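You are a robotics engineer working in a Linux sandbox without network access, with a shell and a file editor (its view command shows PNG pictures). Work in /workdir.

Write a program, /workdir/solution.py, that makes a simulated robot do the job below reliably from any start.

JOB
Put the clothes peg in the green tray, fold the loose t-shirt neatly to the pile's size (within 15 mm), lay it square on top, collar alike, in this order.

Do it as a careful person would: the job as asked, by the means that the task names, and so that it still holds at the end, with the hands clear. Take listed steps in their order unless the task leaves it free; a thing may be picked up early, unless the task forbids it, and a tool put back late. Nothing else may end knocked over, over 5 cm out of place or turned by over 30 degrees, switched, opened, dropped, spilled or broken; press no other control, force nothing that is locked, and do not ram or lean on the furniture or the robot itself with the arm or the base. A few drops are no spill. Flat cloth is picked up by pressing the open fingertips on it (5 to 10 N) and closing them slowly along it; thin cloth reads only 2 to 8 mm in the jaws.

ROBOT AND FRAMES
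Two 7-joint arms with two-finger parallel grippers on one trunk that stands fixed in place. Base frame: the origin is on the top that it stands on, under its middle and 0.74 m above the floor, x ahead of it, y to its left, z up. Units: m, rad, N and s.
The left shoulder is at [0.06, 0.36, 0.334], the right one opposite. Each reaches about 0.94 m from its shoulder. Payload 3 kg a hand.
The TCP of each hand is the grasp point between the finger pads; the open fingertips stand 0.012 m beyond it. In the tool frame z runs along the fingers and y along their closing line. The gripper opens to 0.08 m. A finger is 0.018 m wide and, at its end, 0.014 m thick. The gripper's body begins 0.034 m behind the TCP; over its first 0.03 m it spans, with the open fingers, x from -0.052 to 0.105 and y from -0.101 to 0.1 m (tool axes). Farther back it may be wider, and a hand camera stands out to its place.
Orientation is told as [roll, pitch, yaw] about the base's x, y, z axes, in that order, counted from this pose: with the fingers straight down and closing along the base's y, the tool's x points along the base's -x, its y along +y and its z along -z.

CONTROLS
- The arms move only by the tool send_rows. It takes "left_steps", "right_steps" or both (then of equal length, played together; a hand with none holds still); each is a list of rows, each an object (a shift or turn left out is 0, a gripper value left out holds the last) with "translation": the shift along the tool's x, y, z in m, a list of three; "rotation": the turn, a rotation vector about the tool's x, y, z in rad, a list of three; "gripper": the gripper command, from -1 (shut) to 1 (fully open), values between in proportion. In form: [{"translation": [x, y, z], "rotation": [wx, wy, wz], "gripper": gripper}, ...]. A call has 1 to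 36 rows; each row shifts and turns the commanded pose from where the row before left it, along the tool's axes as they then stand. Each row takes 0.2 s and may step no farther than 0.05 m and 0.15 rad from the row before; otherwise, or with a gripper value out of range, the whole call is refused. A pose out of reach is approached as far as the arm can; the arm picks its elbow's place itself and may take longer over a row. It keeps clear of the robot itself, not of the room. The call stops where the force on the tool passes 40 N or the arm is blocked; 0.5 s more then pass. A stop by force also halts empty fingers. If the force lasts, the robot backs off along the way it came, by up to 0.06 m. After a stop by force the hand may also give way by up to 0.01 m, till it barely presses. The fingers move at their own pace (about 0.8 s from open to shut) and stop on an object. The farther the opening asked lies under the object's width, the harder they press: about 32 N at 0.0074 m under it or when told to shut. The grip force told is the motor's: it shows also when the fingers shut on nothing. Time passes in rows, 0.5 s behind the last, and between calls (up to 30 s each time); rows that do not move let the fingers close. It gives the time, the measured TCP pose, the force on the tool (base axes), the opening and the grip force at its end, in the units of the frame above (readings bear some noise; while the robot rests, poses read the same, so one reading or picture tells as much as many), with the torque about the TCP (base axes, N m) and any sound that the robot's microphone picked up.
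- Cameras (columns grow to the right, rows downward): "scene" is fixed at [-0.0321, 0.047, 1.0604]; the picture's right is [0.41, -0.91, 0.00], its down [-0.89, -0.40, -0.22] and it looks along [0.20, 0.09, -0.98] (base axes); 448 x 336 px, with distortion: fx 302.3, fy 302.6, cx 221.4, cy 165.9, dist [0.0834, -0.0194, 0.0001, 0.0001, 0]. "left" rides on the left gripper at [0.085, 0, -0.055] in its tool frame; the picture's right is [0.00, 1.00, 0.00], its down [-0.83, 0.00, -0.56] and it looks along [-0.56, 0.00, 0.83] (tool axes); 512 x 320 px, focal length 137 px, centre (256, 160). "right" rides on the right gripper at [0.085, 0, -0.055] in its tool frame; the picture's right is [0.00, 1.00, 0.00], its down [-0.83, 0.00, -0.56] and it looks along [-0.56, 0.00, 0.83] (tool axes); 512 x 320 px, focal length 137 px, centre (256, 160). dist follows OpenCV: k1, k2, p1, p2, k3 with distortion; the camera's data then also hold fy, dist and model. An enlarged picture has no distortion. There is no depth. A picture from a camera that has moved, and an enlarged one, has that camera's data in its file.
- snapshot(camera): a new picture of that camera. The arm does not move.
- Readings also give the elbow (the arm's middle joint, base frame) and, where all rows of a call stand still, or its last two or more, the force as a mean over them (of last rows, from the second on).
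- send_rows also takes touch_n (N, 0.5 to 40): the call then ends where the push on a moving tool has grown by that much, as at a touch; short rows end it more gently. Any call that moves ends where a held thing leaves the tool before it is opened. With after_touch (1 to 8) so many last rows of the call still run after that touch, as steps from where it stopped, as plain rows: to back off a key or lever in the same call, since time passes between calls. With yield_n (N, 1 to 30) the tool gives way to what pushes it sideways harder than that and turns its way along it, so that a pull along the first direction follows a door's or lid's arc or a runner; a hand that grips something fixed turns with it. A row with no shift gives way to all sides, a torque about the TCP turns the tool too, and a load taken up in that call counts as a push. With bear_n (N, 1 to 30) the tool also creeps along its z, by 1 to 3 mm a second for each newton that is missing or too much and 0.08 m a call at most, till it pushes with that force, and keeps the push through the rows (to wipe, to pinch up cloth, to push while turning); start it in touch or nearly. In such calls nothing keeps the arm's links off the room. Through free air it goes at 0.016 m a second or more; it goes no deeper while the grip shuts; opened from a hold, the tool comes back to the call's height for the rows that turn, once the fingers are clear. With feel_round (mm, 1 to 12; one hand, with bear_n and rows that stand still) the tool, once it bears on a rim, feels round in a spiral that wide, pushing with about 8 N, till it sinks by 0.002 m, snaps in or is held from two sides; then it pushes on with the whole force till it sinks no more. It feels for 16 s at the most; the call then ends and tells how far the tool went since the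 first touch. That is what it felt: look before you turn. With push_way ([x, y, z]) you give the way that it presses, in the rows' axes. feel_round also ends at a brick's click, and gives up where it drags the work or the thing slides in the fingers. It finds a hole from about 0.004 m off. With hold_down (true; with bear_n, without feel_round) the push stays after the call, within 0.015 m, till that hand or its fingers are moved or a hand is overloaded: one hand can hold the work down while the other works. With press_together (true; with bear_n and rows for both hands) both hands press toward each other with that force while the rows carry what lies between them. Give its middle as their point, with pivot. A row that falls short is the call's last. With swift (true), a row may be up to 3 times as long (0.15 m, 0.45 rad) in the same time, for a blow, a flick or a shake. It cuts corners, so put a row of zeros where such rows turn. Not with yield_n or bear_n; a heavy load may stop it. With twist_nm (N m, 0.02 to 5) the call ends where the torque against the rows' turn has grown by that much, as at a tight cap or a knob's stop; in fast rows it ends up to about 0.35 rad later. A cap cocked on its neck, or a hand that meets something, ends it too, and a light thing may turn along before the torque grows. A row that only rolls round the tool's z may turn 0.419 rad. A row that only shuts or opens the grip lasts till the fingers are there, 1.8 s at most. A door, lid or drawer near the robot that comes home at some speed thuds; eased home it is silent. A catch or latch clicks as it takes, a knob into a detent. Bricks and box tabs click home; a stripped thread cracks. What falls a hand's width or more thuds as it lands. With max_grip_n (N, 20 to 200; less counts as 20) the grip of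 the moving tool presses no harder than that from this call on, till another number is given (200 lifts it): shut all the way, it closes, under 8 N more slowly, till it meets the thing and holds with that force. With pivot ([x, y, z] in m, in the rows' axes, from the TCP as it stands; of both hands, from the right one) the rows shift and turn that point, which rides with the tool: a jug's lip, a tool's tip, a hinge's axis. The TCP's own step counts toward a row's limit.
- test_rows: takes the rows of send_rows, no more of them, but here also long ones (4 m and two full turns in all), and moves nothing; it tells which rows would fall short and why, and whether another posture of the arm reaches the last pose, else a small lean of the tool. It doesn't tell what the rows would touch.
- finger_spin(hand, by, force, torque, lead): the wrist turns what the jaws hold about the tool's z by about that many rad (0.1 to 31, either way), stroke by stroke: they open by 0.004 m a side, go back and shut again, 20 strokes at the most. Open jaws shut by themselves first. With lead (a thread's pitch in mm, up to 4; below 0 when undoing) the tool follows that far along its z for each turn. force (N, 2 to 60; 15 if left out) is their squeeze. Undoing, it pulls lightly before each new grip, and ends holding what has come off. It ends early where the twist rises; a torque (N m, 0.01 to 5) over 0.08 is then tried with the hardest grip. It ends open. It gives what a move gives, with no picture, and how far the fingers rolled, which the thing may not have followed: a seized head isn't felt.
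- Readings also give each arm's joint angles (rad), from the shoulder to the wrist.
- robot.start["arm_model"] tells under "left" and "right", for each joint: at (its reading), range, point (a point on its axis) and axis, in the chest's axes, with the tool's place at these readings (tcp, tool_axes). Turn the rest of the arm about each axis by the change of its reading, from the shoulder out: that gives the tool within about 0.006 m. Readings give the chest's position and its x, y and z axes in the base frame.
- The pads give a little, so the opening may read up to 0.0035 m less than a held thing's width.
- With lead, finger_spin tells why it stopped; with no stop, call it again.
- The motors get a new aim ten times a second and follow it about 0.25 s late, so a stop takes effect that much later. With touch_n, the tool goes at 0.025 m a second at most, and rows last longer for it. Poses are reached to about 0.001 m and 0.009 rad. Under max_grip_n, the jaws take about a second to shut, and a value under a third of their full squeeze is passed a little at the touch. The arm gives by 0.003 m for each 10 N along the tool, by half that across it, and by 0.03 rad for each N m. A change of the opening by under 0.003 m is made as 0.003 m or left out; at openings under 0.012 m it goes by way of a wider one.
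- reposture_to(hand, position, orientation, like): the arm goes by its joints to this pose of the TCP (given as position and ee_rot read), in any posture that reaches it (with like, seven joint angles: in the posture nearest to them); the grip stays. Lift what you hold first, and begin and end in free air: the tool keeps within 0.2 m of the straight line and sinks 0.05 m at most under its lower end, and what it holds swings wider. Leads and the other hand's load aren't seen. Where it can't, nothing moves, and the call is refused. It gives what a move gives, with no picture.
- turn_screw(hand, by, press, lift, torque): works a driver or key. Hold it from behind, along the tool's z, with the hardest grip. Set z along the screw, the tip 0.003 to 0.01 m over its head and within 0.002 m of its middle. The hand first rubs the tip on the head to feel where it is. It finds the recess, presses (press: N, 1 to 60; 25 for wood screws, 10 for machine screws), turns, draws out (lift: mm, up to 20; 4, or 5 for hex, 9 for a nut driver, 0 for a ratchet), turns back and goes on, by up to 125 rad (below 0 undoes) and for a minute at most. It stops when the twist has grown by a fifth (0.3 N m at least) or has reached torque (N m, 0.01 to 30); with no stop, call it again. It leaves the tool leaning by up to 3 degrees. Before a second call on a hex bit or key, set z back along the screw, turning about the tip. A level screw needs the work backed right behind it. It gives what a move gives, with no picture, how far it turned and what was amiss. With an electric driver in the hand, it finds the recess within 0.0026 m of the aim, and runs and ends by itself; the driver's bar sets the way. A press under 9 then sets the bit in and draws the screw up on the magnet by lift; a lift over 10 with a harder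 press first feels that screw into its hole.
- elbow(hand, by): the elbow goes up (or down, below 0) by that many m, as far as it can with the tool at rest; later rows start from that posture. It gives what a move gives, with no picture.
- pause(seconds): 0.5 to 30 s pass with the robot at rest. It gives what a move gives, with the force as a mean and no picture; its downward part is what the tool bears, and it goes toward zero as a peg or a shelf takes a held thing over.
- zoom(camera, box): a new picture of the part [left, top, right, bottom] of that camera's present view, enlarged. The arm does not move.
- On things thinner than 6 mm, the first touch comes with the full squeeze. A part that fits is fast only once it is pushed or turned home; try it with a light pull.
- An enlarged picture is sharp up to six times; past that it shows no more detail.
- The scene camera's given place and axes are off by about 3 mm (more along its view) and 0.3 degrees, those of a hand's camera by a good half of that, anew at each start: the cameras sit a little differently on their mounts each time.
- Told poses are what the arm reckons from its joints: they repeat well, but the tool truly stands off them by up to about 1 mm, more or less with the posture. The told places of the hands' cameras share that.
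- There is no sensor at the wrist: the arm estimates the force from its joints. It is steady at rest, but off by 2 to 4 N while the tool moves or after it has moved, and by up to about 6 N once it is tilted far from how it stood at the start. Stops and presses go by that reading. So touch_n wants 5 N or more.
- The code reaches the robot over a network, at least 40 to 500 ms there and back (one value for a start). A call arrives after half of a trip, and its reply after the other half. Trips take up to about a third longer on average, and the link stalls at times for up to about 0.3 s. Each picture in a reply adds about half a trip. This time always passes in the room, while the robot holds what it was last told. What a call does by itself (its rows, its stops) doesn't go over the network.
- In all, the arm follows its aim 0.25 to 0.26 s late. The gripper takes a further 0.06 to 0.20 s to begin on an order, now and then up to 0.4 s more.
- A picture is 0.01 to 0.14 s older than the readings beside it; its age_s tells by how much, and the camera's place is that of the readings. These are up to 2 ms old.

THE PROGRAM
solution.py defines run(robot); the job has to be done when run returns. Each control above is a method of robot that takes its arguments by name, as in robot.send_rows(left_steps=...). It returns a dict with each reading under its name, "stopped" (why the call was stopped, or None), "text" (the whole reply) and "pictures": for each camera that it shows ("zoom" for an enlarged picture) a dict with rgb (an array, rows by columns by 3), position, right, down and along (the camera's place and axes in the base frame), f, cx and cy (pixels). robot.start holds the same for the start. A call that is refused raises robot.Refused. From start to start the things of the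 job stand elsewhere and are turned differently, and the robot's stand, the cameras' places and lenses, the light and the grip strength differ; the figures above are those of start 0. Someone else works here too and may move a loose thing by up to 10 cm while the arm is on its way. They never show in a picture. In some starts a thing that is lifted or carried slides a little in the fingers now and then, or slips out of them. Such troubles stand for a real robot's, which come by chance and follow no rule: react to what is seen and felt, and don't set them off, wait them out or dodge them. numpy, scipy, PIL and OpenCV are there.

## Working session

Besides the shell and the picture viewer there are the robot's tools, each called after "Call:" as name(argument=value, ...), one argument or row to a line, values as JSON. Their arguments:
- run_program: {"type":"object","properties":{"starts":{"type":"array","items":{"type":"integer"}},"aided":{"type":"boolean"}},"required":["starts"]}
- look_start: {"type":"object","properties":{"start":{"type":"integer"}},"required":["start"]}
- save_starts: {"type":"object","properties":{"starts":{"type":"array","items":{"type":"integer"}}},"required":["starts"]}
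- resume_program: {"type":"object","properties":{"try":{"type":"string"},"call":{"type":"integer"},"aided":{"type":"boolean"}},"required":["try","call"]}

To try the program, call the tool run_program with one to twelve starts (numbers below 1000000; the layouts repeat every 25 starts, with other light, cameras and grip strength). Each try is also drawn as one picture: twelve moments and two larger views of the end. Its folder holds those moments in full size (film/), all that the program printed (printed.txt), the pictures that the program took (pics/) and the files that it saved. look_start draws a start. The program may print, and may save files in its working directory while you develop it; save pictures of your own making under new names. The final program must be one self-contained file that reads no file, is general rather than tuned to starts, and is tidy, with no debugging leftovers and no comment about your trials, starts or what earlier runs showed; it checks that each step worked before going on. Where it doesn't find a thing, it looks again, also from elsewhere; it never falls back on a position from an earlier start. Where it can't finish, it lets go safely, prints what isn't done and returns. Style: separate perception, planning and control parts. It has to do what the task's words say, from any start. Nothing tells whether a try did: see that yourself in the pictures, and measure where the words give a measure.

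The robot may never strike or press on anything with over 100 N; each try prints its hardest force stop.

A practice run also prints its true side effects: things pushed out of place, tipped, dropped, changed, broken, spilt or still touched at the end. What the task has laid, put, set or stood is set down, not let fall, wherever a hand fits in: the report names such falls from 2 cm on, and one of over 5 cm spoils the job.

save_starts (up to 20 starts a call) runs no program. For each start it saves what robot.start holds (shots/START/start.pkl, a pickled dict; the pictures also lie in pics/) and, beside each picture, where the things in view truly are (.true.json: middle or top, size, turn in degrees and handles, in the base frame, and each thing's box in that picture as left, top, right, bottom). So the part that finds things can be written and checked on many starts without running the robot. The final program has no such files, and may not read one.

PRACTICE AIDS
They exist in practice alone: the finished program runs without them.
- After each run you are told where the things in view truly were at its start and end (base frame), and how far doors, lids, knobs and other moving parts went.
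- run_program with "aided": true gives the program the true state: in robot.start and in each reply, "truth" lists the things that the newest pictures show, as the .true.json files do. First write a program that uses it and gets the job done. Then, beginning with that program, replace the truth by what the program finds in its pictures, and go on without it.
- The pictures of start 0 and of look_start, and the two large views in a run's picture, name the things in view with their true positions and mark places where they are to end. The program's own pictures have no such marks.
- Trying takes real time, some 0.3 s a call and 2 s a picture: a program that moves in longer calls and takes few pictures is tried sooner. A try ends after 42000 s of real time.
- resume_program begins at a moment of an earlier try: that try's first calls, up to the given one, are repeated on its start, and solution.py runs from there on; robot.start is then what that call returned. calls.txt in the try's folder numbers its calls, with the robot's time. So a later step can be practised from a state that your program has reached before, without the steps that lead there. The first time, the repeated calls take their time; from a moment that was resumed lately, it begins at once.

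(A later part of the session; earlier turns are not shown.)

```bash
cd /workdir; cat src/10_geom.py src/40_arm.py
```

```text
import collections
import contextlib
import copy
import functools
import heapq
import itertools
import math

import cv2
import numpy as np
from scipy import ndimage, optimize
from scipy.spatial.transform import Rotation

cv2.setNumThreads(1)

HANDS = ("left", "right")
OTHER = {"left": "right", "right": "left"}
SHOULDER = {"left": np.array([0.06, 0.36]), "right": np.array([0.06, -0.36])}
FINGERS_DOWN = np.diag([-1.0, 1.0, -1.0])
FULL_OPENING, TIP_LENGTH = 0.08, 0.012


class Trouble(Exception):
    """A step did not work out; the message says which."""


class NoRoom(Trouble):
    """A step could not be planned; nothing was touched."""


# ================================================================ geometry

def unit(v):
    v = np.asarray(v, float)
    return v / np.maximum(np.linalg.norm(v, axis=-1, keepdims=True), 1e-9)


def heading(v):
    v = np.asarray(v)
    return np.arctan2(v[..., 1], v[..., 0])


def direction(angle):
    return np.stack([np.cos(angle), np.sin(angle)], -1)


def left_of(v):
    return np.asarray(v)[..., ::-1] * [-1, 1]


def wrap(angle, period=2 * math.pi):
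    return (angle + period / 2) % period - period / 2


def dist(a, b):
    return np.linalg.norm(np.asarray(a, float) - b, axis=-1)


def turn_2d(angle):
    c, s = math.cos(angle), math.sin(angle)
    return np.array([[c, -s], [s, c]])


def pose(xy, z, yaw, pitch=0.0, roll=0.0):
    """A hand's pose: x, y, z of the TCP when upright; roll, pitch and yaw about the fingertips."""
    return np.array([xy[0], xy[1], z, roll, pitch, yaw], float)


def poses_of(points, z, yaws, pitch=0.0, roll=0.0):
    return np.stack(np.broadcast_arrays(points[..., 0], points[..., 1], z, roll, pitch, yaws), -1)


def raised(hand_pose, z):
    return np.r_[hand_pose[:2], z, hand_pose[3:]]


def tool_axes(angles):
    angles = np.asarray(angles, float)
    turns = Rotation.from_euler("xyz", angles.reshape(-1, 3)).as_matrix()
    return turns.reshape(angles.shape + (3,)) @ FINGERS_DOWN


def lean_shift(axes):
    """What has to be added to the TCP of a hand with these axes to get the place in its pose."""
    return TIP_LENGTH * (axes[..., 2] + [0, 0, 1])


class Box:
    """A rectangle on the table: centre, heading of its first axis, size along both axes, height."""

    def __init__(self, centre, angle, size, height=0.0):
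        self.centre, self.angle = np.array(centre, float), float(angle)
        self.size, self.height = np.array(size, float), height

    def local(self, points):
        return (np.asarray(points) - self.centre) @ turn_2d(self.angle)

    def world(self, points):
        return np.asarray(points) @ turn_2d(self.angle).T + self.centre

    def corners(self):
        return self.world(np.array([[1, 1], [-1, 1], [-1, -1], [1, -1]]) * self.size / 2)

    def gap(self, points):
        """Distance from the outline, below 0 inside."""
        over = np.abs(self.local(points)) - self.size / 2
        return np.linalg.norm(np.maximum(over, 0), axis=-1) + np.minimum(over.max(-1), 0)


# ================================================================ planning: arms

HAND_BALLS = np.array([(0.0, 0.0, -0.075, 0.055), (0.0, 0.065, -0.07, 0.042), (0.0, -0.065, -0.07, 0.042),
                       (0.08, 0.0, -0.065, 0.032), (0.0, 0.0, -0.14, 0.055), (0.0, 0.0, -0.22, 0.06),
                       (0.0, 0.0, -0.01, 0.025)])
# Balls along the links: the joint they belong to, how far back along the link, how far inward along its axis, radius.
LINK_BALLS = np.array([(1, 0.0, 0.07, 0.06), (1, 0.0, -0.07, 0.06), (1, -0.12, 0.0, 0.058), (1, -0.23, 0.0, 0.058),
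                       (3, 0.0, 0.056, 0.058), (3, 0.0, -0.056, 0.058), (5, 0.29, 0.0, 0.06), (5, 0.2, 0.04, 0.052),
                       (5, 0.1, 0.085, 0.042), (5, 0.0, 0.075, 0.055), (5, 0.0, 0.0, 0.055)])
BALL_RADII, LINKS = np.r_[LINK_BALLS[:, 3], HAND_BALLS[:, 3]], len(LINK_BALLS)
# How far each ball has to keep from the other arm's.
BALL_BERTHS = BALL_RADII + np.r_[0.018, 0.018, [0.006] * 5, 0.011, [0.006] * 10]
HAND_UNDERSIDE = np.array([(0.02, 0.1, -0.036), (-0.02, 0.1, -0.036), (0.02, -0.1, -0.036), (-0.02, -0.1, -0.036),
                           (-0.052, 0.0, -0.036), (0.105, 0.02, -0.038), (0.105, -0.02, -0.038)])
POST_FOOT, POST_RADIUS, POST_LEAN, BASE_RADIUS = np.array([0.0, 0.0]), 0.045, 0.23, 0.085
COMFORT = 0.03

PINCHING = (0.0, 0.5, 0.2)
SETTING_DOWN = (0.25, 0.5, 0.35)
LOW = (0.45, 0.7, 0.5)
LEANING = (0.35, 0.7, 0.4)
ALOFT = (0.8, 0.9, 0.7)
RIGID = (0.0, 0.0, 0.0)


class Arm:
    """Kinematics of one arm, for many postures at once, and the least-motion rule by which it follows rows."""

    def __init__(self, hand, model, chest):
        self.sense = -1 if hand == "left" else 1
        self.shoulder = SHOULDER[hand]
        self.zero = np.array(model["at"])
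        self.limits = np.array(model["range"])
        self.points = np.array(model["point"]) + chest
        self.axes = unit(model["axis"])
        self.skew = np.cross(np.eye(3), self.axes[:, None])
        self.tcp = np.array(model["tcp"]) + chest
        self.tool = np.array(model["tool_axes"]).T

    def forward(self, joints):
        """Points on the joints' axes, these axes, the hand's place and the tool's axes."""
        change = (joints - self.zero)[..., None, None]
        steps = np.eye(3) + np.sin(change) * self.skew + (1 - np.cos(change)) * (self.skew @ self.skew)
        turn, shift, points, axes = np.eye(3), np.zeros(joints.shape[:-1] + (3,)), [], []
        for i in range(7):
            points.append(turn @ self.points[i] + shift)
            turn = turn @ steps[..., i, :, :]
            axes.append(turn @ self.axes[i])
            shift = points[i] - turn @ self.points[i]
        tool = turn @ self.tool
        return np.stack(points, -2), np.stack(axes, -2), turn @ self.tcp + shift + lean_shift(tool), tool

    def follow(self, joints, position, goal_axes, rounds=2):
        for _ in range(rounds):
            points, axes, tcp, tool = self.forward(joints)
            jacobian = np.concatenate([np.cross(axes, tcp[..., None, :] - points), axes], -1)
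            error = np.concatenate([position - tcp, np.cross(tool, goal_axes, axis=-2).sum(-1) / 2], -1)
            step = np.linalg.solve(jacobian.swapaxes(-1, -2) @ jacobian + 1e-4 * np.eye(6), error[..., None])
            step = (jacobian @ step)[..., 0]
            joints = joints + step / np.maximum(np.abs(step).max(-1, keepdims=True) / 0.4, 1)
        return joints

    def posture(self, poses):
        """Joint angles for these poses with the elbow up."""
        bearing = heading(poses[..., :2] - self.shoulder)
        joints = np.zeros(poses.shape[:-1] + (7,)) + [0, 0, 0, 2.1, 0, 1.04, 0]
        joints[..., 0], joints[..., 6] = self.sense * bearing, self.sense * (bearing - poses[..., 5])
        return self.follow(joints, poses[..., :3], tool_axes(poses[..., 3:]), rounds=7)

    def easy_posture(self, path):
        """The same for the poses of a path, with the wrist wound the better way."""
        short = heading(path[..., :2] - self.shoulder) + 0.78 * self.sense - path[..., 5]
        winding = np.round(short.mean(-1) / (2 * math.pi))
        return self.posture(path + np.multiply.outer(winding, [[0, 0, 0, 0, 0, 2 * math.pi]]))

    def pose_at(self, joints):
        _, _, tcp, tool = self.forward(joints)
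        angles = Rotation.from_matrix(tool @ FINGERS_DOWN).as_euler("xyz")
        return np.r_[tcp, angles[:2], self.yaw_of(joints, angles[2])]

    def yaw_of(self, joints, yaw):
        """The yaw counted through as the wrist's joints have turned."""
        rough = self.sense * (joints[0] + joints[2] - joints[6] - joints[4] * math.cos(joints[5]))
        return rough + wrap(yaw - rough)

    def shape(self, joints):
        """Centres of the balls that stand in for links and hand, points under the hand's body, and the TCP."""
        points, axes, tcp, tool = self.forward(joints)
        joint, back, inward = LINK_BALLS[:, 0].astype(int), LINK_BALLS[:, 1:2], LINK_BALLS[:, 2:3]
        links = points[..., joint, :] + self.sense * (inward * axes[..., joint, :] - back * axes[..., np.minimum(joint + 1, 4), :])
        on_tool = lambda local: (tcp - lean_shift(tool))[..., None, :] + local @ tool.swapaxes(-1, -2)
        return np.concatenate([links, on_tool(HAND_BALLS[:, :3])], -2), on_tool(HAND_UNDERSIDE), tcp


def tip_rise(pitch):
    """How much higher a leaning hand has to be for its fingertips to stand as low as an upright one's."""
    return 0.009 * np.abs(np.sin(pitch))


def cut(waypoints, counts):
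    """Divides each leg of waypoints (..., n, 6) into that many equal steps; the first waypoint stays."""
    at = np.r_[0, np.concatenate([i + np.arange(1, n + 1) / n for i, n in enumerate(counts)] or [[]])]
    weights = np.maximum(1 - np.abs(at[:, None] - np.arange(waypoints.shape[-2])), 0)
    return weights @ waypoints


def steps_needed(paths, step, turn):
    legs = np.abs(np.diff(np.stack(list(paths)), axis=1))
    need = np.maximum(np.linalg.norm(legs[..., :3], axis=-1) / step, np.linalg.norm(legs[..., 3:], axis=-1) / turn)
    return np.maximum(np.ceil(need.max(0) - 0.01), 1).astype(int)


def likely_lean(hand, paths):
    """A first guess at the roll and pitch by which a hand reaches far out or close in, and avoids the other one."""
    path = paths[hand]
    out = path[:, :2] - SHOULDER[hand]
    lean = unit(out) * np.interp(dist(out, 0), (0.18, 0.33, 0.74, 0.9), (-0.55, 0, 0, 0.75))[:, None]
    if len(paths) == 2:
        across = paths[OTHER[hand]][:, :2] - path[:, :2]
        lean += unit(across) * np.interp(dist(across, 0), (0.1, 0.22), (0.3, 0))[:, None]
    ahead = direction(path[:, 5])
    return np.stack([(lean * left_of(ahead)).sum(-1), -(lean * ahead).sum(-1)], -1)


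def is_barred(failed, hand, joints, goal):
    """Whether a swing has failed before with the other arm where it is: once from here, or twice from elsewhere."""
    alike = lambda a, b: np.abs(a - b).max() < 0.1
    return sum(1 + alike(then[hand], joints[hand]) for mover, then, aim in failed
               if mover == hand and alike(aim, goal) and alike(then[OTHER[hand]], joints[OTHER[hand]])) >= 2


class ArmPlanner:
    """Chooses how the hands lean and turn along given paths so that the arms stay clear of everything."""

    def __init__(self, arms, room):
        self.arms, self.room = arms, room
        self.random = np.random.default_rng(0)

    def room_spare(self, hand, joints, balls, underside):
        """Room to spare (m) between one arm and the things around it, one figure per kind of thing."""
        limits, flat, z = self.arms[hand].limits, balls[..., :2], balls[..., 2]
        column = lambda centre, top: np.hypot(dist(flat, centre), np.maximum(z - top, 0)) - BALL_RADII
        before_limit = np.minimum(joints - limits[:, 0], limits[:, 1] - joints) - 0.055
        spare = [self.room.wall_gap(flat) - BALL_RADII - 0.028,
                 column(POST_FOOT, 0.1) - 0.034,
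                 np.hypot(flat[..., 0] + POST_LEAN * (z - 0.11), flat[..., 1]) - BALL_RADII - 0.036,
                 column(SHOULDER[OTHER[hand]], 0.3) - BASE_RADIUS - 0.018,
                 column(SHOULDER[hand], 0.34)[..., LINKS - 2:] - BASE_RADIUS - 0.022,
                 z[..., :LINKS] - BALL_RADII[:LINKS] - 0.05,
                 2 * (underside[..., 2] - 0.018),
                 np.minimum(0.2 * before_limit, 0.6 * before_limit)]
        for thing in self.room.things():
            spare.append(np.maximum(thing.gap(underside[..., :2]) - 0.02, 4 * (underside[..., 2] - thing.height - 0.004)))
            if thing.height > 0.08:
                spare.append(np.hypot(np.maximum(thing.gap(flat), 0), np.maximum(z - thing.height, 0)) - BALL_RADII - 0.02)
        return np.stack([s.min(-1) for s in spare], -1)

    def spare(self, joints, goals=None):
        """Room to spare for postures of both arms; a TCP short of its goal counts as lack of room."""
        balls, parts = {}, []
        for hand in joints:
            balls[hand], underside, tcp = self.arms[hand].shape(joints[hand])
            if goals is None or hand in goals:
                parts.append(self.room_spare(hand, joints[hand], balls[hand], underside))
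            if goals and hand in goals:
                short = dist(tcp, goals[hand])[..., None]
                parts.append(np.maximum(2 * COMFORT - 15 * short, 0.008 - 2 * short))
        if len(balls) == 2:
            a, b = balls.values()
            squares = (a * a).sum(-1)[..., None] + (b * b).sum(-1)[..., None, :] - 2 * a @ b.swapaxes(-1, -2)
            gaps = np.sqrt(np.maximum(squares, 0)) - BALL_BERTHS[:, None] - BALL_BERTHS
            parts.append(gaps.min((-1, -2))[..., None])
        shape = np.broadcast_shapes(*[p.shape[:-1] for p in parts])
        return np.concatenate([np.broadcast_to(p, shape + p.shape[-1:]) for p in parts], -1)

    def rehearse(self, joints, tracks):
        """Room to spare along tracks (tries, steps, 6). An arm without joints starts with its elbow up."""
        trails = {hand: q for hand, q in joints.items() if hand not in tracks}
        for hand, track in tracks.items():
            arm, axes, trail = self.arms[hand], tool_axes(track[..., 3:]), []
            q = np.tile(joints[hand], (len(track), 1)) if hand in joints else arm.posture(track[:, 0])
            for i in range(track.shape[1]):
                q = arm.follow(q, track[:, i, :3], axes[:, i])
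                trail.append(q)
            trails[hand] = np.stack(trail, 1)
        return self.spare(trails, {hand: track[..., :3] for hand, track in tracks.items()})

    def route(self, joints, paths, slack, twist=0.0, either_way=True):
        """Bends the waypoints' angles within slack, and turns each hand by up to twist over its whole path.

        With either_way, a hand without joints may also be half a turn round.
        Returns the waypoints and the least room to spare along them."""
        paths = {hand: np.array(path, float) for hand, path in paths.items()}
        slack, counts = np.array([*slack, (0, 0, twist)], float), steps_needed(paths.values(), 0.07, 0.35)
        options = []
        for hand, path in paths.items():
            turned = path[:, 5] - heading(path[:, :2] - SHOULDER[hand])
            middle = round((0.78 * self.arms[hand].sense - turned.mean()) / math.pi - 0.5)
            options.append([0] if hand in joints else [m for m in (middle, middle + 1) if either_way or m % 2 == 0])
        turns = np.repeat(list(itertools.product(*options)), 2, axis=0)
        bends, weights = np.zeros(turns.shape + slack.shape), np.r_[np.ones(len(slack) - 1), 0.4 * len(slack)][:, None]
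        for i, hand in enumerate(paths):
            guess = (likely_lean(hand, paths) - paths[hand][:, 3:5]) / np.maximum(slack[:-1, :2], 1e-3) * (slack[:-1, :2] > 0)
            bends[::2, i, :-1, :2] = np.clip(guess, -1, 1) * (1 - 2 * (turns[::2, i, None, None] % 2))
        for generation in itertools.count():
            tries = {hand: np.tile(path, (len(turns), 1, 1)) for hand, path in paths.items()}
            for i, hand in enumerate(paths):
                tries[hand][..., 3:5] *= 1 - 2 * (turns[:, i, None, None] % 2)
                tries[hand][..., 3:] += bends[:, i, :-1] * slack[:-1] + bends[:, i, -1:] * slack[-1]
                tries[hand][..., 5] += math.pi * turns[:, i, None]
            spare = self.rehearse(joints, {hand: cut(t, counts) for hand, t in tries.items()})
            lack = np.maximum(1 - spare / COMFORT, 0) ** 2 + 4 * np.maximum(0.2 - spare / COMFORT, 0) ** 2
            cost = lack.max(1).sum(-1) + lack.mean(1).sum(-1) + 0.6 * (weights * bends ** 2).sum((1, 3)).mean(-1)
            order = np.argsort(cost)[:12]
            least = float(spare[order[0]].min())
            hopeless = least < -0.1 + 0.004 * generation and generation >= 4
            if cost[order[0]] < 0.15 or not slack.any() or hopeless or generation >= (8 if least > 0.008 else 18):
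                return {hand: t[order[0]] for hand, t in tries.items()}, least
            parents = order[(self.random.random((72, len(paths))) ** 2 * len(order)).astype(int)]
            columns = np.arange(len(paths))
            noise = self.random.normal(size=(72, len(paths)) + slack.shape)
            noise[:, :, :-1] = ndimage.gaussian_filter1d(noise[:, :, :-1], 0.8, axis=2) + 0.5 * self.random.normal(
                size=noise[:, :, :1].shape)
            spread = 0.7 * 0.86 ** generation * self.random.random((72, len(paths), 1, 3))
            turns = np.concatenate([turns[order], turns[parents, columns]])
            bends = np.concatenate([bends[order], np.clip(0.97 * bends[parents, columns] + spread * noise, -1, 1)])

    def spare_for(self, moves, part=slice(None)):
        """The room that the best of some two-handed moves leaves over a part of its waypoints."""
        best = -1.0
        for move in moves:
            paths, slack = move.in_full()
            if best < 0.008:
                best = max(best, self.route({}, {hand: path[part] for hand, path in paths.items()}, slack[part], move.twist)[1])
        return best

    def choose(self, moves, staying=None, enough=0.008, most=12):
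        """The first of the moves that has enough room, or else the one with most.

        Returns it with its waypoints and the postures of the arms that have no part in it."""
        best = (-0.006, None)
        for move in itertools.islice(moves, most):
            paths, slack = move.in_full()
            idle = staying or {OTHER[hand]: self.park(OTHER[hand], path[1, :2], self.arms[hand].easy_posture(path))
                               for hand, path in paths.items() if OTHER[hand] not in paths}
            route, spare = self.route(idle, paths, slack, move.twist, move.either_way)
            if spare > best[0]:
                best = (spare, (move, route, idle))
            if spare > enough:
                break
        if best[1] is None:
            raise NoRoom("there is no room for the arms to make a move")
        return best[1]

    def standing_spare(self, paths):
        """Room to spare for one arm or both at each waypoint of paths."""
        return self.spare({hand: self.arms[hand].easy_posture(path) for hand, path in paths.items()},
                          {hand: path[..., :3] for hand, path in paths.items()}).min(-1)

    def swing_spare(self, joints, hand, goal):
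        """Least room to spare while one arm goes to a posture by its joints.

        Returns that to the things around, leaving out tight ends, and that to the other arm."""
        trail = np.linspace(joints[hand], goal, 21)
        tcp = self.arms[hand].forward(trail)[2]
        spare = self.spare({**joints, hand: trail}, {hand: tcp})
        around = spare[:, :-1] - np.minimum(spare[[0, -1], :-1].min(0) - 0.004, 0)
        sag = tcp[:, 2].min() - min(tcp[0, 2], tcp[-1, 2], 0.13) + 0.04
        return min(around.min(), sag), spare[:, -1].min()

    def park(self, hand, spot, busy):
        """A posture that keeps the arm clear of the room and of the other arm's busy postures, and away from a spot."""
        arm = self.arms[hand]
        poses = np.array([pose(arm.shoulder + reach * direction(bearing), z, bearing)
                          for bearing in -arm.sense * np.linspace(-1.2, 2.2, 18)
                          for reach, z in ((0.42, 0.3), (0.52, 0.3), (0.33, 0.36), (0.36, 0.6))])
        postures = arm.posture(poses)
        spare = self.spare({hand: postures[:, None], OTHER[hand]: busy[None]}, {hand: poses[:, None, :3]}).min(1)
        outwards = -arm.sense * wrap(poses[:, 5] - heading(spot - arm.shoulder))
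        return postures[np.argmax(60 * np.minimum(spare.min(-1), 0.02) + 15 * np.minimum(spare[:, -1], 0.1)
                                  - np.abs(outwards - 1.45) - poses[:, 2])]

    def viewpoint(self, spot, height, hands, staying):
        """A hand and a posture in which its camera looks down on a spot, from as near that height as can be."""
        options = np.array(list(itertools.product(np.linspace(-1.5, 1.5, 7), (0.0, 0.06, 0.12), (0.0, 0.06, 0.12, 0.2, -0.06))))
        best = []
        for hand in hands:
            bearing = heading(spot - SHOULDER[hand])
            poses = np.array([pose(spot + 0.04 * direction(bearing + turn) - back * direction(bearing), height - lower,
                                   bearing + turn, pitch=0.25) for turn, lower, back in options])
            postures = self.arms[hand].posture(poses)
            spare = self.spare({**staying, hand: postures}, {hand: poses[:, :3]}).min(-1)
            cost = np.abs(options) @ [0.02, 1.5, 1.0] - 30 * np.minimum(spare, COMFORT)
            best.append((cost.min(), hand, postures[cost.argmin()]))
        return min(best, key=lambda option: option[0])[1:]

    def way_out(self, joints, hand, start, height, wanted):
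        """Waypoints on which a hand rises to a height and draws back till its arm has the room wanted."""
        shifts = np.vstack([(0, 0), *[reach * direction(np.arange(8) * math.pi / 4) for reach in (0.07, 0.15)]])
        first = raised(start, max(start[2], 0.08))
        paths = np.array([[start, first, pose(start[:2] + shift, height, start[5] + turn, lean * start[4], lean * start[3])]
                          for shift in shifts for lean in (1.0, 0.4) for turn in (0.0, 0.5, -0.5)])
        spare = self.rehearse(joints, {hand: cut(paths, [1, 5])})
        on_way = (spare - np.minimum(spare[:, :1] - 0.004, 0)).min((1, 2))
        effort = np.abs(paths[:, 2] - raised(start, height)) @ [0.08, 0.08, 0, 0.005, 0.005, 0.008]
        return paths[np.argmax(2 * np.minimum(on_way, 0.004) + np.minimum(spare[:, -1].min(-1), wanted) - effort), 1:]

    def swing_path(self, hand, start, goal):
        """The waypoints that the hand passes when its arm goes from one posture to another by the joints."""
        return [self.arms[hand].pose_at(start + share * (goal - start)) for share in np.linspace(0.125, 1, 8)]

    def detours(self, hand, posture):
        """Postures higher than this one: over it, drawn in, or swung away from the other arm."""
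        arm = self.arms[hand]
        at = arm.pose_at(posture)
        bearing, reach = heading(at[:2] - arm.shoulder), np.clip(dist(at[:2], arm.shoulder), 0.4, 0.6)
        poses = np.array([pose(arm.shoulder + out * direction(bearing - arm.sense * swing), z,
                               bearing - arm.sense * swing + 0.7 * (at[5] - bearing))
                          for swing in (0.0, 0.5, 1.0) for out, z in ((reach, 0.3), (0.33, 0.26))])
        postures = arm.posture(poses)
        return list(postures[self.spare({hand: postures}, {hand: poses[:, :3]}).min(-1) > 0])

    def transit_stops(self, joints, goals):
        """The postures through which each arm may go: where it is, where it has to end, and ways round the other arm."""
        ends = {**joints, **goals}
        stops = {hand: [joints[hand], ends[hand]] for hand in HANDS}
        for hand in goals:
            stops[hand] += [detour for stop in stops[hand] for detour in self.detours(hand, stop)]
            stops[hand].append(self.park(hand, WORK_AREA.centre, np.linspace(*stops[OTHER[hand]][:2], 9)))
        return stops

    def transit(self, joints, goals, barred, least):
        """The best series of one-arm swings (hand, posture) to the goals, or None; an arm without a goal stays."""
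        stops = self.transit_stops(joints, goals)
        postures = lambda state: {hand: stops[hand][i] for hand, i in zip(HANDS, state)}
        effort = lambda hand, i, j: (i != j) * (1 + 0.2 * np.abs(stops[hand][i] - stops[hand][j]).max())
        end = tuple(int(np.abs(stops[hand][1] - joints[hand]).max() > 0.03) for hand in HANDS)
        to_go = lambda state: sum(map(effort, HANDS, state, end))
        tightest = min(self.spare(postures(state))[-1] for state in ((0, 0), end)) - 0.004
        queue, reached = [(to_go((0, 0)), (0, 0), (), True)], set()
        while queue:
            cost, state, moves, checked = heapq.heappop(queue)
            if state in reached:
                continue
            if not checked:
                hand, before, _ = moves[-1]
                around, apart = self.swing_spare(postures(before), hand, postures(state)[hand])
                if min(around, apart - min(tightest, 0)) >= least and not is_barred(
                        barred, hand, postures(before), postures(state)[hand]):
                    heapq.heappush(queue, (cost + 50 * max(min(tightest, COMFORT) - apart, 0), state, moves, True))
                continue
            if state == end:
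                return [(hand, postures(after)[hand]) for hand, _, after in moves]
            reached.add(state)
            for side, hand in enumerate(HANDS):
                for i in range(len(stops[hand]) if hand in goals else 0):
                    after = (i, state[1]) if side == 0 else (state[0], i)
                    more = effort(hand, state[side], i) + to_go(after) - to_go(state)
                    heapq.heappush(queue, (cost + more, after, moves + ((hand, state, after),), False))
        return None
```

```bash
cd /workdir; sed -n 1,340p src/50_plan.py
```

```text
# ================================================================ planning: the room and where things can go

SHIRT_EDGE = np.array([(0, 0.159), (0.08, 0.159), (0.16, 0.159), (0.25, 0.2), (0.33, 0.24), (0.385, 0.15), (0.41, 0.09),
                       (0.43, 0.04)])
SPREAD_EDGE = np.array([(-0.01, 0.16), (0.08, 0.16), (0.16, 0.17), (0.25, 0.21), (0.33, 0.24), (0.36, 0.15), (0.38, 0.05)])
RUMPLED_EDGE = np.array([(0.0, 0.16), (0.08, 0.16), (0.17, 0.18), (0.26, 0.18)])
TRAIL_EDGE = np.array([(-0.09, 0.03), (-0.03, 0.06), (0.04, 0.09), (0.11, 0.1), (0.2, 0.1)])
STACKING_EDGE = np.array([(-0.06, 0.06), (0.46, 0.1)])
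FINGERS_AT_HEM = [(-0.035, 0.15)]
EDGE_INSET, SIDE_INSET, RUMPLED_LENGTH = 0.024, 0.017, 0.24
SPREAD_SPAN, SPREAD_DEPTH, HANG_DRAG = 0.45, 0.33, 0.32


def covered_by(edge):
    """Points all over a shape of which one edge is given; the other one is its mirror image."""
    return np.vstack([edge * [1, share] for share in (1, 0.72, 0.36, 0, -0.36, -0.72, -1)])


def area_points(box, spacing=0.04):
    grid = np.meshgrid(*[np.linspace(-s / 2, s / 2, math.ceil(s / spacing) + 1) for s in box.size])
    return box.world(np.stack(grid, -1).reshape(-1, 2))


def moved(box, centre, angle=None):
    return Box(centre, box.angle if angle is None else angle, box.size, box.height)


class Room:
    """The table and what stands on it. The wall runs behind the long edge that is farther from the pile."""

    def __init__(self, table, pile, tray, others):
        if table.size[1] > table.size[0]:
            table = Box(table.centre, table.angle + math.pi / 2, table.size[::-1])
        if table.local(pile.centre)[1] > 0:
            table = Box(table.centre, table.angle + math.pi, table.size)
        self.table, self.pile, self.pile_home, self.tray, self.others = table, pile, pile, tray, others

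    def things(self):
        return [self.pile, self.tray, *self.others]

    def level(self, point):
        return max([thing.height for thing in self.things() if thing.gap(point) < 0.02], default=0.0)

    def wall_gap(self, points):
        """Distance from the wall, which is set back a little over the table's length."""
        local = self.table.local(points)
        inside = self.table.size[0] / 2 - 0.03 - np.abs(local[..., 0])
        before = self.table.size[1] / 2 - 0.015 - local[..., 1]
        jamb = np.hypot(np.maximum(inside, 0), np.maximum(before, 0)) + np.minimum(np.maximum(inside, before), 0)
        return np.minimum(before + 0.095, jamb)

    def fixed_gap(self, points):
        """Distance from everything on the table but the pile."""
        gaps = [dist(points, base) - BASE_RADIUS for base in SHOULDER.values()] + [dist(points, POST_FOOT) - POST_RADIUS]
        return np.min(gaps + [thing.gap(points) for thing in [self.tray, *self.others]], 0)

    def ease(self, hand, points):
        """A rule of thumb for how far (m) points lie inside the area in which a hand can pinch."""
        reach = dist(points, SHOULDER[hand])
        return np.min([reach - 0.2, 0.8 - reach, dist(points, SHOULDER[OTHER[hand]]) - 0.2, dist(points, POST_FOOT) - 0.125,
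                       self.wall_gap(points) - 0.11, points[..., 0] - 0.04, *[t.gap(points) - 0.08 for t in self.others]], 0)

    def pair_ease(self, left, right):
        """The same for both hands at once, whose arms must not cross."""
        gaps, sides = [], []
        for point, start, end in ((left, SHOULDER["right"], right), (right, SHOULDER["left"], left)):
            arm = end - start
            share = np.clip(((point - start) * arm).sum(-1) / (arm * arm).sum(-1), 0, 1)
            gaps.append(dist(point, start + share[..., None] * arm))
            sides.append((left_of(arm) * (point - start)).sum(-1))
        apart = np.where((sides[0] < 0) & (sides[1] > 0), -1, 1) * np.minimum(*gaps)
        return np.min([self.ease("left", left), self.ease("right", right), (apart - 0.03) / 2], 0)


class Placements:
    """All ways to put a frame on the table before the robot, thinned out by one demand after another."""

    def __init__(self, room, step, turn):
        grid = np.meshgrid(np.arange(0.04, 0.72, step), np.arange(-0.5, 0.5, step), np.radians(np.arange(0, 360, turn)))
        self.room, self.origin, self.angle = room, np.stack(grid[:2], -1).reshape(-1, 2), grid[2].ravel()
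        self.least, self.total = np.full(len(self.angle), 1.0), np.zeros(len(self.angle))
        self.demand(-room.table.gap(self.origin))

    def at(self, along, across):
        way = direction(self.angle)
        return self.origin + along * way + across * left_of(way)

    def demand(self, margin):
        self.least, self.total = np.minimum(self.least, margin), self.total + np.minimum(margin, 0.06)
        self.keep(self.least >= min(-0.025, self.least.max() - 0.02))

    def keep(self, chosen):
        self.origin, self.angle, self.least, self.total = (a[chosen] for a in (self.origin, self.angle, self.least, self.total))

    def pair(self, along, across):
        """Ease with the left hand at that place and the right hand at its mirror image."""
        return self.room.pair_ease(self.at(along, across), self.at(along, -across))

    def clear(self, points, with_pile):
        """Demands that points lie free of other things."""
        self.keep(np.argsort(-self.score())[:6000])
        cover = np.stack([self.at(*point) for point in points], 1)
        self.demand(np.minimum(self.room.fixed_gap(cover) + 0.005, self.room.pile.gap(cover) if with_pile else 1).min(1))

    def score(self):
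        return self.least + 0.007 * self.total

    def best(self, count=1):
        """The best frames that differ from each other, each with its least margin."""
        score, chosen = self.score(), []
        while len(chosen) < count and score.max() > -1:
            i = score.argmax()
            chosen.append((Box(self.origin[i], self.angle[i], (0, 0)), self.least[i]))
            score[dist(self.origin, self.origin[i]) + 0.2 * np.abs(wrap(self.angle - self.angle[i])) < 0.035] = -1
        return chosen


def flat_places(room, side, with_pile=True):
    """Where the shirt can be laid by its hem, the left hand on the given side, and then be folded and taken away."""
    places, corner = Placements(room, 0.0125, 5), BODY_WIDTH / 2 - 0.01
    places.demand(places.pair(0.017, side * corner))
    places.demand(places.pair(0.4, side * corner) + 0.03)
    for sign in (1, -1):
        for point in ((0.017, sign * corner), (0.3, sign * 0.205), (0.385, sign * 0.074)):
            places.demand(-room.table.gap(places.at(*point)))
        ends = [(places.at(0.017, sign * a), places.at(0.3, sign * b)) for a, b in ((corner, 0.205), (0.04, -0.015))]
        places.demand(np.max([np.min([room.pair_ease(*two[::order]) for two in ends], 0) for order in (1, -1)], 0))
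    for grip, goal in ((0.39, -0.04), (0.17, 0.445)):
        places.demand(np.max([np.minimum(places.pair(grip, s * 0.07), places.pair(goal, s * 0.07)) for s in (1, -1)], 0))
    places.demand(0.06 * np.cos(heading(room.pile.centre - places.at(0.2, 0)) - places.angle))
    places.clear(covered_by(np.r_[FINGERS_AT_HEM, SHIRT_EDGE]), with_pile)
    places.clear(covered_by(STACKING_EDGE), False)
    return places


def swap_places(room, side):
    """Where the shirt can be put down by its hem, rumpled, so that the hands can change corners."""
    places, corner = Placements(room, 0.02, 10), BODY_WIDTH / 2 - 0.01
    for sign in (1, -1):
        places.demand(places.pair(0.017, sign * corner))
        places.demand(-room.table.gap(places.at(0, sign * corner)) - 0.01)
        places.demand(0.03 - room.table.gap(places.at(RUMPLED_LENGTH, sign * corner)))
    places.demand(places.pair(RUMPLED_LENGTH, side * corner) + 0.02)
    places.clear(covered_by(np.r_[FINGERS_AT_HEM, RUMPLED_EDGE]), True)
    return places


def spread_places(room, side, with_pile=True):
    """Where the shirt can be laid by two far corners so that its trailing end can be taken up next."""
    places = Placements(room, 0.02, 10)
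    places.demand(places.pair(SPREAD_DEPTH, side * SPREAD_SPAN / 2) + 0.01)
    places.demand(places.pair(0.02, side * 0.15))
    places.demand(places.pair(-0.05, side * SPREAD_SPAN / 2) + 0.045)
    for sign in (1, -1):
        places.demand(-room.table.gap(places.at(0, sign * 0.16)) - 0.01)
        places.demand(-room.table.gap(places.at(SPREAD_DEPTH, sign * SPREAD_SPAN / 2)) - 0.005)
    places.clear(covered_by(SPREAD_EDGE), with_pile)
    return places


def hang_places(room, holder, near):
    """Where one hand can let the shirt's lowest point touch down and draw it out, for the other hand to take."""
    places = Placements(room, 0.02, 10)
    places.demand(room.ease(holder, places.at(-0.07, 0)) + 0.01)
    for tail in ((0.0, 0.0), (0.1, 0.04), (0.1, -0.04)):
        hands = {holder: places.at(HANG_DRAG, 0), OTHER[holder]: places.at(*tail)}
        places.demand(room.pair_ease(**hands))
        places.demand(-room.table.gap(places.at(*tail)) - 0.04)
    towards = unit(SHOULDER[holder] - SHOULDER[OTHER[holder]])
    places.demand(0.1 * direction(places.angle) @ towards - 0.01)
    places.clear(covered_by(TRAIL_EDGE), True)
    places.least = np.minimum(places.least, 0.05) - 0.05 * dist(places.at(0.19, 0), near)
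    return places


# ================================================================ planning: moves

HOVER, PINCH_HEIGHT, BITE, BOTH_LAYERS = 0.115, 0.0138, 0.032, 0.0026
PINCH_TURNS, CROSS_GRIPS, LAST_ROLL = (0.0, math.pi / 2), (0.072, 0.076), 0.35


class Move:
    """Waypoints of one hand or both from taking hold to letting go, how far each may be bent, and how to let go.

    Hanging cloth is left to come to rest before the landing, which is made of so many last waypoints."""

    def __init__(self, paths, slack, step=0.035, inward=(0.0, 0.0), thickness=0.0, release=0.02, wipe=(0.0, 0.0),
                 twist=0.7, either_way=True, landing=0, rest=0.5):
        self.paths, self.slack = {hand: np.array(path) for hand, path in paths.items()}, list(slack)
        self.step, self.inward, self.release, self.wipe = step, np.array(inward), release, np.broadcast_to(wipe, (2, 2))
        self.thickness, self.twist, self.either_way, self.landing, self.rest = thickness, twist, either_way, landing, rest

    def pinch_start(self, grip):
        """The pose of the open hand, and how far it goes along the fingers' line as they close.

        At an edge the inner finger thus stands still, so that it does not draw the cloth along."""
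        line = tool_axes(grip[3:])[:, 1]
        sweep = np.clip(2 * line[:2] @ self.inward, -1, 1) * BITE / 2
        return np.r_[grip[:3] - sweep * line + [0, 0, tip_rise(grip[4])], grip[3:]], sweep

    def landing_spot(self):
        return np.mean([path[[-1 - self.landing, -1], :2] for path in self.paths.values()], (0, 1))

    def in_full(self):
        """The paths with two more waypoints at each end: free air, where two hands keep well apart, and the approach
        before the hold; the wipe and free air after letting go."""
        paths = {}
        for hand, path in self.paths.items():
            wiped = path[-1] + np.r_[self.wipe[HANDS.index(hand)], 0, 0, 0, 0]
            ends = np.array([raised(end, end[2] + HOVER * (end[2] < HOVER)) for end in (path[0], wiped)])
            if len(self.paths) == 2:
                apart = (path - self.paths[OTHER[hand]])[[0, -1], :2]
                ends[:, :2] += unit(apart) * np.maximum(0.24 - dist(apart, 0), 0)[:, None] / 2
            paths[hand] = np.vstack([ends[0], raised(path[0], min(path[0, 2] + 0.04, ends[0, 2])), path, wiped, ends[1]])
        return paths, [LOW, self.slack[0], *self.slack, self.slack[-1], LOW]


def bar(left, right, z):
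    """The line between the two hands: its middle, height, heading from right to left, and half its length."""
    return np.r_[(left + right) / 2, z, math.pi / 2 + wrap(heading(left - right) - math.pi / 2), dist(left, right) / 2]


def bar_in(frame, along, across, z):
    """The bar with the left hand at that place in a frame and the right hand at its mirror image."""
    return bar(frame.world([along, across]), frame.world([along, -across]), z)


def paths_of(bars):
    """Waypoints of both hands for a series of bars; the fingers close across the bar."""
    return {hand: [pose(b[:2] + sign * b[4] * direction(b[3]), b[2], b[3]) for b in bars]
            for hand, sign in zip(HANDS, (1, -1))}


def lift_to(start, goal, lean=(0.0, 0.0)):
    """Bars that rise from start to the height of goal and turn over to it."""
    first = start + np.r_[lean, 0.5 * (goal[2] - start[2]), 0, 0]
    top = np.r_[0.75 * first[:2] + 0.25 * goal[:2], goal[2], start[3], (start[4] + goal[4]) / 2]
    legs = math.ceil(abs(goal[3] - start[3]) / 0.5 + 1e-6)
    return [first, *np.linspace(top, goal, legs + 1)]


def pinch_pose(room, corner, turn):
    """A hold just inside a corner, or as much farther in as keeps the fingers off other things."""
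    points = corner.point + np.arange(0.014, 0.1, 0.012)[:, None] * corner.inward
    gaps = np.minimum(room.fixed_gap(points), room.pile.gap(points))
    return pose(points[np.argmax(np.minimum(gaps, 0.033))], PINCH_HEIGHT, heading(corner.inward) + turn)


def hang_move(hand, grip, frame):
    """Lifts the shirt by one point till it hangs free, then draws it out on the table with its lowest point last."""
    yaw = grip[5] + wrap(frame.angle - grip[5], math.pi)
    stops = [(-0.07, 0.58), (-0.07, 0.53), (HANG_DRAG, 0.22)]
    path = [grip, raised(grip, 0.3)] + [pose(frame.world([along, 0]), z, yaw) for along, z in stops]
    return Move({hand: path}, [PINCHING, ALOFT, ALOFT, ALOFT, ALOFT], step=0.045)


def spread_move(grips, span, frame, side):
    """Draws two held points apart in the air and lays what hangs between them on the table."""
    across = side * min(span, SPREAD_SPAN) / 2
    stops = [(-0.06, 0.44), (-0.06, 0.33), (SPREAD_DEPTH - 0.05, 0.07), (SPREAD_DEPTH, 0.025)]
    lay = [bar_in(frame, along, across, z) for along, z in stops]
    start = bar(grips["left"][:2], grips["right"][:2], np.mean([grip[2] for grip in grips.values()]))
    lift = lift_to(start, lay[0])
    paths = {hand: np.array(path) for hand, path in paths_of([start, *lift, *lay[1:]]).items()}
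    for hand, path in paths.items():
        twist = wrap(grips[hand][5] - start[3], math.pi)
        path[:, 5] += grips[hand][5] - start[3] - twist
        path[1, 5] += twist / 2
        path[0] = grips[hand]
    return Move(paths, [PINCHING] + [ALOFT] * (len(lift) + 1) + [LOW, SETTING_DOWN], step=0.04, release=0.035,
                wipe=0.03 * direction(frame.angle), landing=3)


def hem_move(left, right, inward, frame, side, length=SHIRT_LENGTH):
    """Lifts the shirt by the corners of its hem and lays it down collar first, with the hem at the frame's origin."""
    grips = [a + SIDE_INSET * unit(b - a) + EDGE_INSET * inward for a, b in ((left, right), (right, left))]
    across = side * (BODY_WIDTH / 2 - SIDE_INSET)
    stops = [(length + 0.015, 0.47), (length + 0.005, 0.43), (0.085, 0.1), (0.0, 0.022)]
    lay = [bar_in(frame, 0.015 + along, across, z) for along, z in stops]
    start = bar(*grips, PINCH_HEIGHT)
    lift = lift_to(start, lay[0], 0.1 * inward)
    return Move(paths_of([start, *lift, *lay[1:]]), [PINCHING] + [ALOFT] * (len(lift) + 1) + [LOW, SETTING_DOWN],
                step=0.04, inward=inward, release=0.018, wipe=-0.03 * direction(frame.angle), landing=3)


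def fold_arc(grip, goal, yaw, z_end, steepness):
    rise = steepness * dist(grip, goal) / 2
    heights = [PINCH_HEIGHT, 0.02 + 0.6 * rise, 0.022 + rise, max(0.022 + 0.55 * rise, z_end + 0.01), z_end]
    return [pose(grip + share * (goal - grip), z, yaw) for share, z in zip((0, 0.15, 0.5, 0.85, 1), heights)]


def left_hand_left(moves):
    """Two-handed moves, first those in which the arms cross least."""
    return sorted(moves, key=lambda move: (move.paths["right"] - move.paths["left"])[:, 1].mean())


def fold_moves(arcs, thickness, wipe):
    """A fold along two arcs, for either sharing of them between the hands."""
    return left_hand_left(Move(dict(zip(HANDS, arcs[::order])), [PINCHING, LOW, LOW, LOW, SETTING_DOWN], step=0.03,
                               inward=unit(wipe), thickness=thickness, wipe=wipe) for order in (1, -1))


def sleeve_grip(room, shape, side):
    """Where a sleeve is taken: near its edge, or as much farther in as keeps the fingers off other things."""
    along = 0.315 if side * shape.edge(side, 0.29, 0.32).mean() > BODY_WIDTH / 2 + 0.02 else 0.33
    outer = min(side * shape.edge(side, along - 0.01, along + 0.01).mean() - EDGE_INSET, 0.2)
    grips = np.linspace((along, outer), (along - 0.03, outer - 0.01), 7) * [1, side]
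    return grips[np.argmax(np.minimum(room.fixed_gap(shape.frame.world(grips + [0, side * 0.04])), 0.016))]


def side_fold_moves(room, shape, side, lines):
    """Folds one side with its sleeve, so that the fold lies that far across at the hem and at the sleeve."""
    hem = shape.edge(side, 0.015, 0.04).mean() - side * EDGE_INSET
    grips = [(shape.end(-1, hem - side * 0.02, hem).mean() + SIDE_INSET, hem), sleeve_grip(room, shape, side)]
    arcs = [fold_arc(shape.at(a, c), shape.at(a, 2 * line + side * bend - c), shape.frame.angle, z_end, 0.85)
            for (a, c), line, bend, z_end in zip(grips, lines, (0.013, 0.018), (0.028, 0.034))]
    return fold_moves(arcs, BOTH_LAYERS, -side * 0.02 * left_of(direction(shape.frame.angle)))


def cross_fold_moves(shape, length):
    """Folds the collar's end of a strip, which keeps the given length, over onto the hem's end.

    The fingers take in the slanting edges of the flaps. The arc is high, so that the half that stays is not drawn along."""
    neck, off_middle = shape.neck()
    line, middle = neck - length - 0.012, (off_middle + shape.middle(neck - 0.08, neck - 0.04).mean()) / 2
    stops, moves = ((0, PINCH_HEIGHT), (0.2, 0.11), (0.55, 0.18), (0.85, 0.125), (1, 0.032)), []
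    for half in CROSS_GRIPS:
        arcs = []
        for across in (half, -half):
            shoulder = np.median(shape.end(1, middle + 0.8 * across, middle + 1.1 * across))
            inset = abs(shape.edge(np.sign(across), neck - 0.08, neck - 0.05).mean() - middle) - half
            along = np.clip(shoulder - max(0.028, 1.15 * inset + 0.012), neck - 0.07, neck - 0.036)
            grip, goal = shape.at(along, middle + across), shape.at(2 * line - along, across)
            arcs.append([pose(grip + share * (goal - grip), z, shape.frame.angle + math.pi / 2) for share, z in stops])
        moves += fold_moves(arcs, 0.0, -0.03 * direction(shape.frame.angle))
    return moves
```

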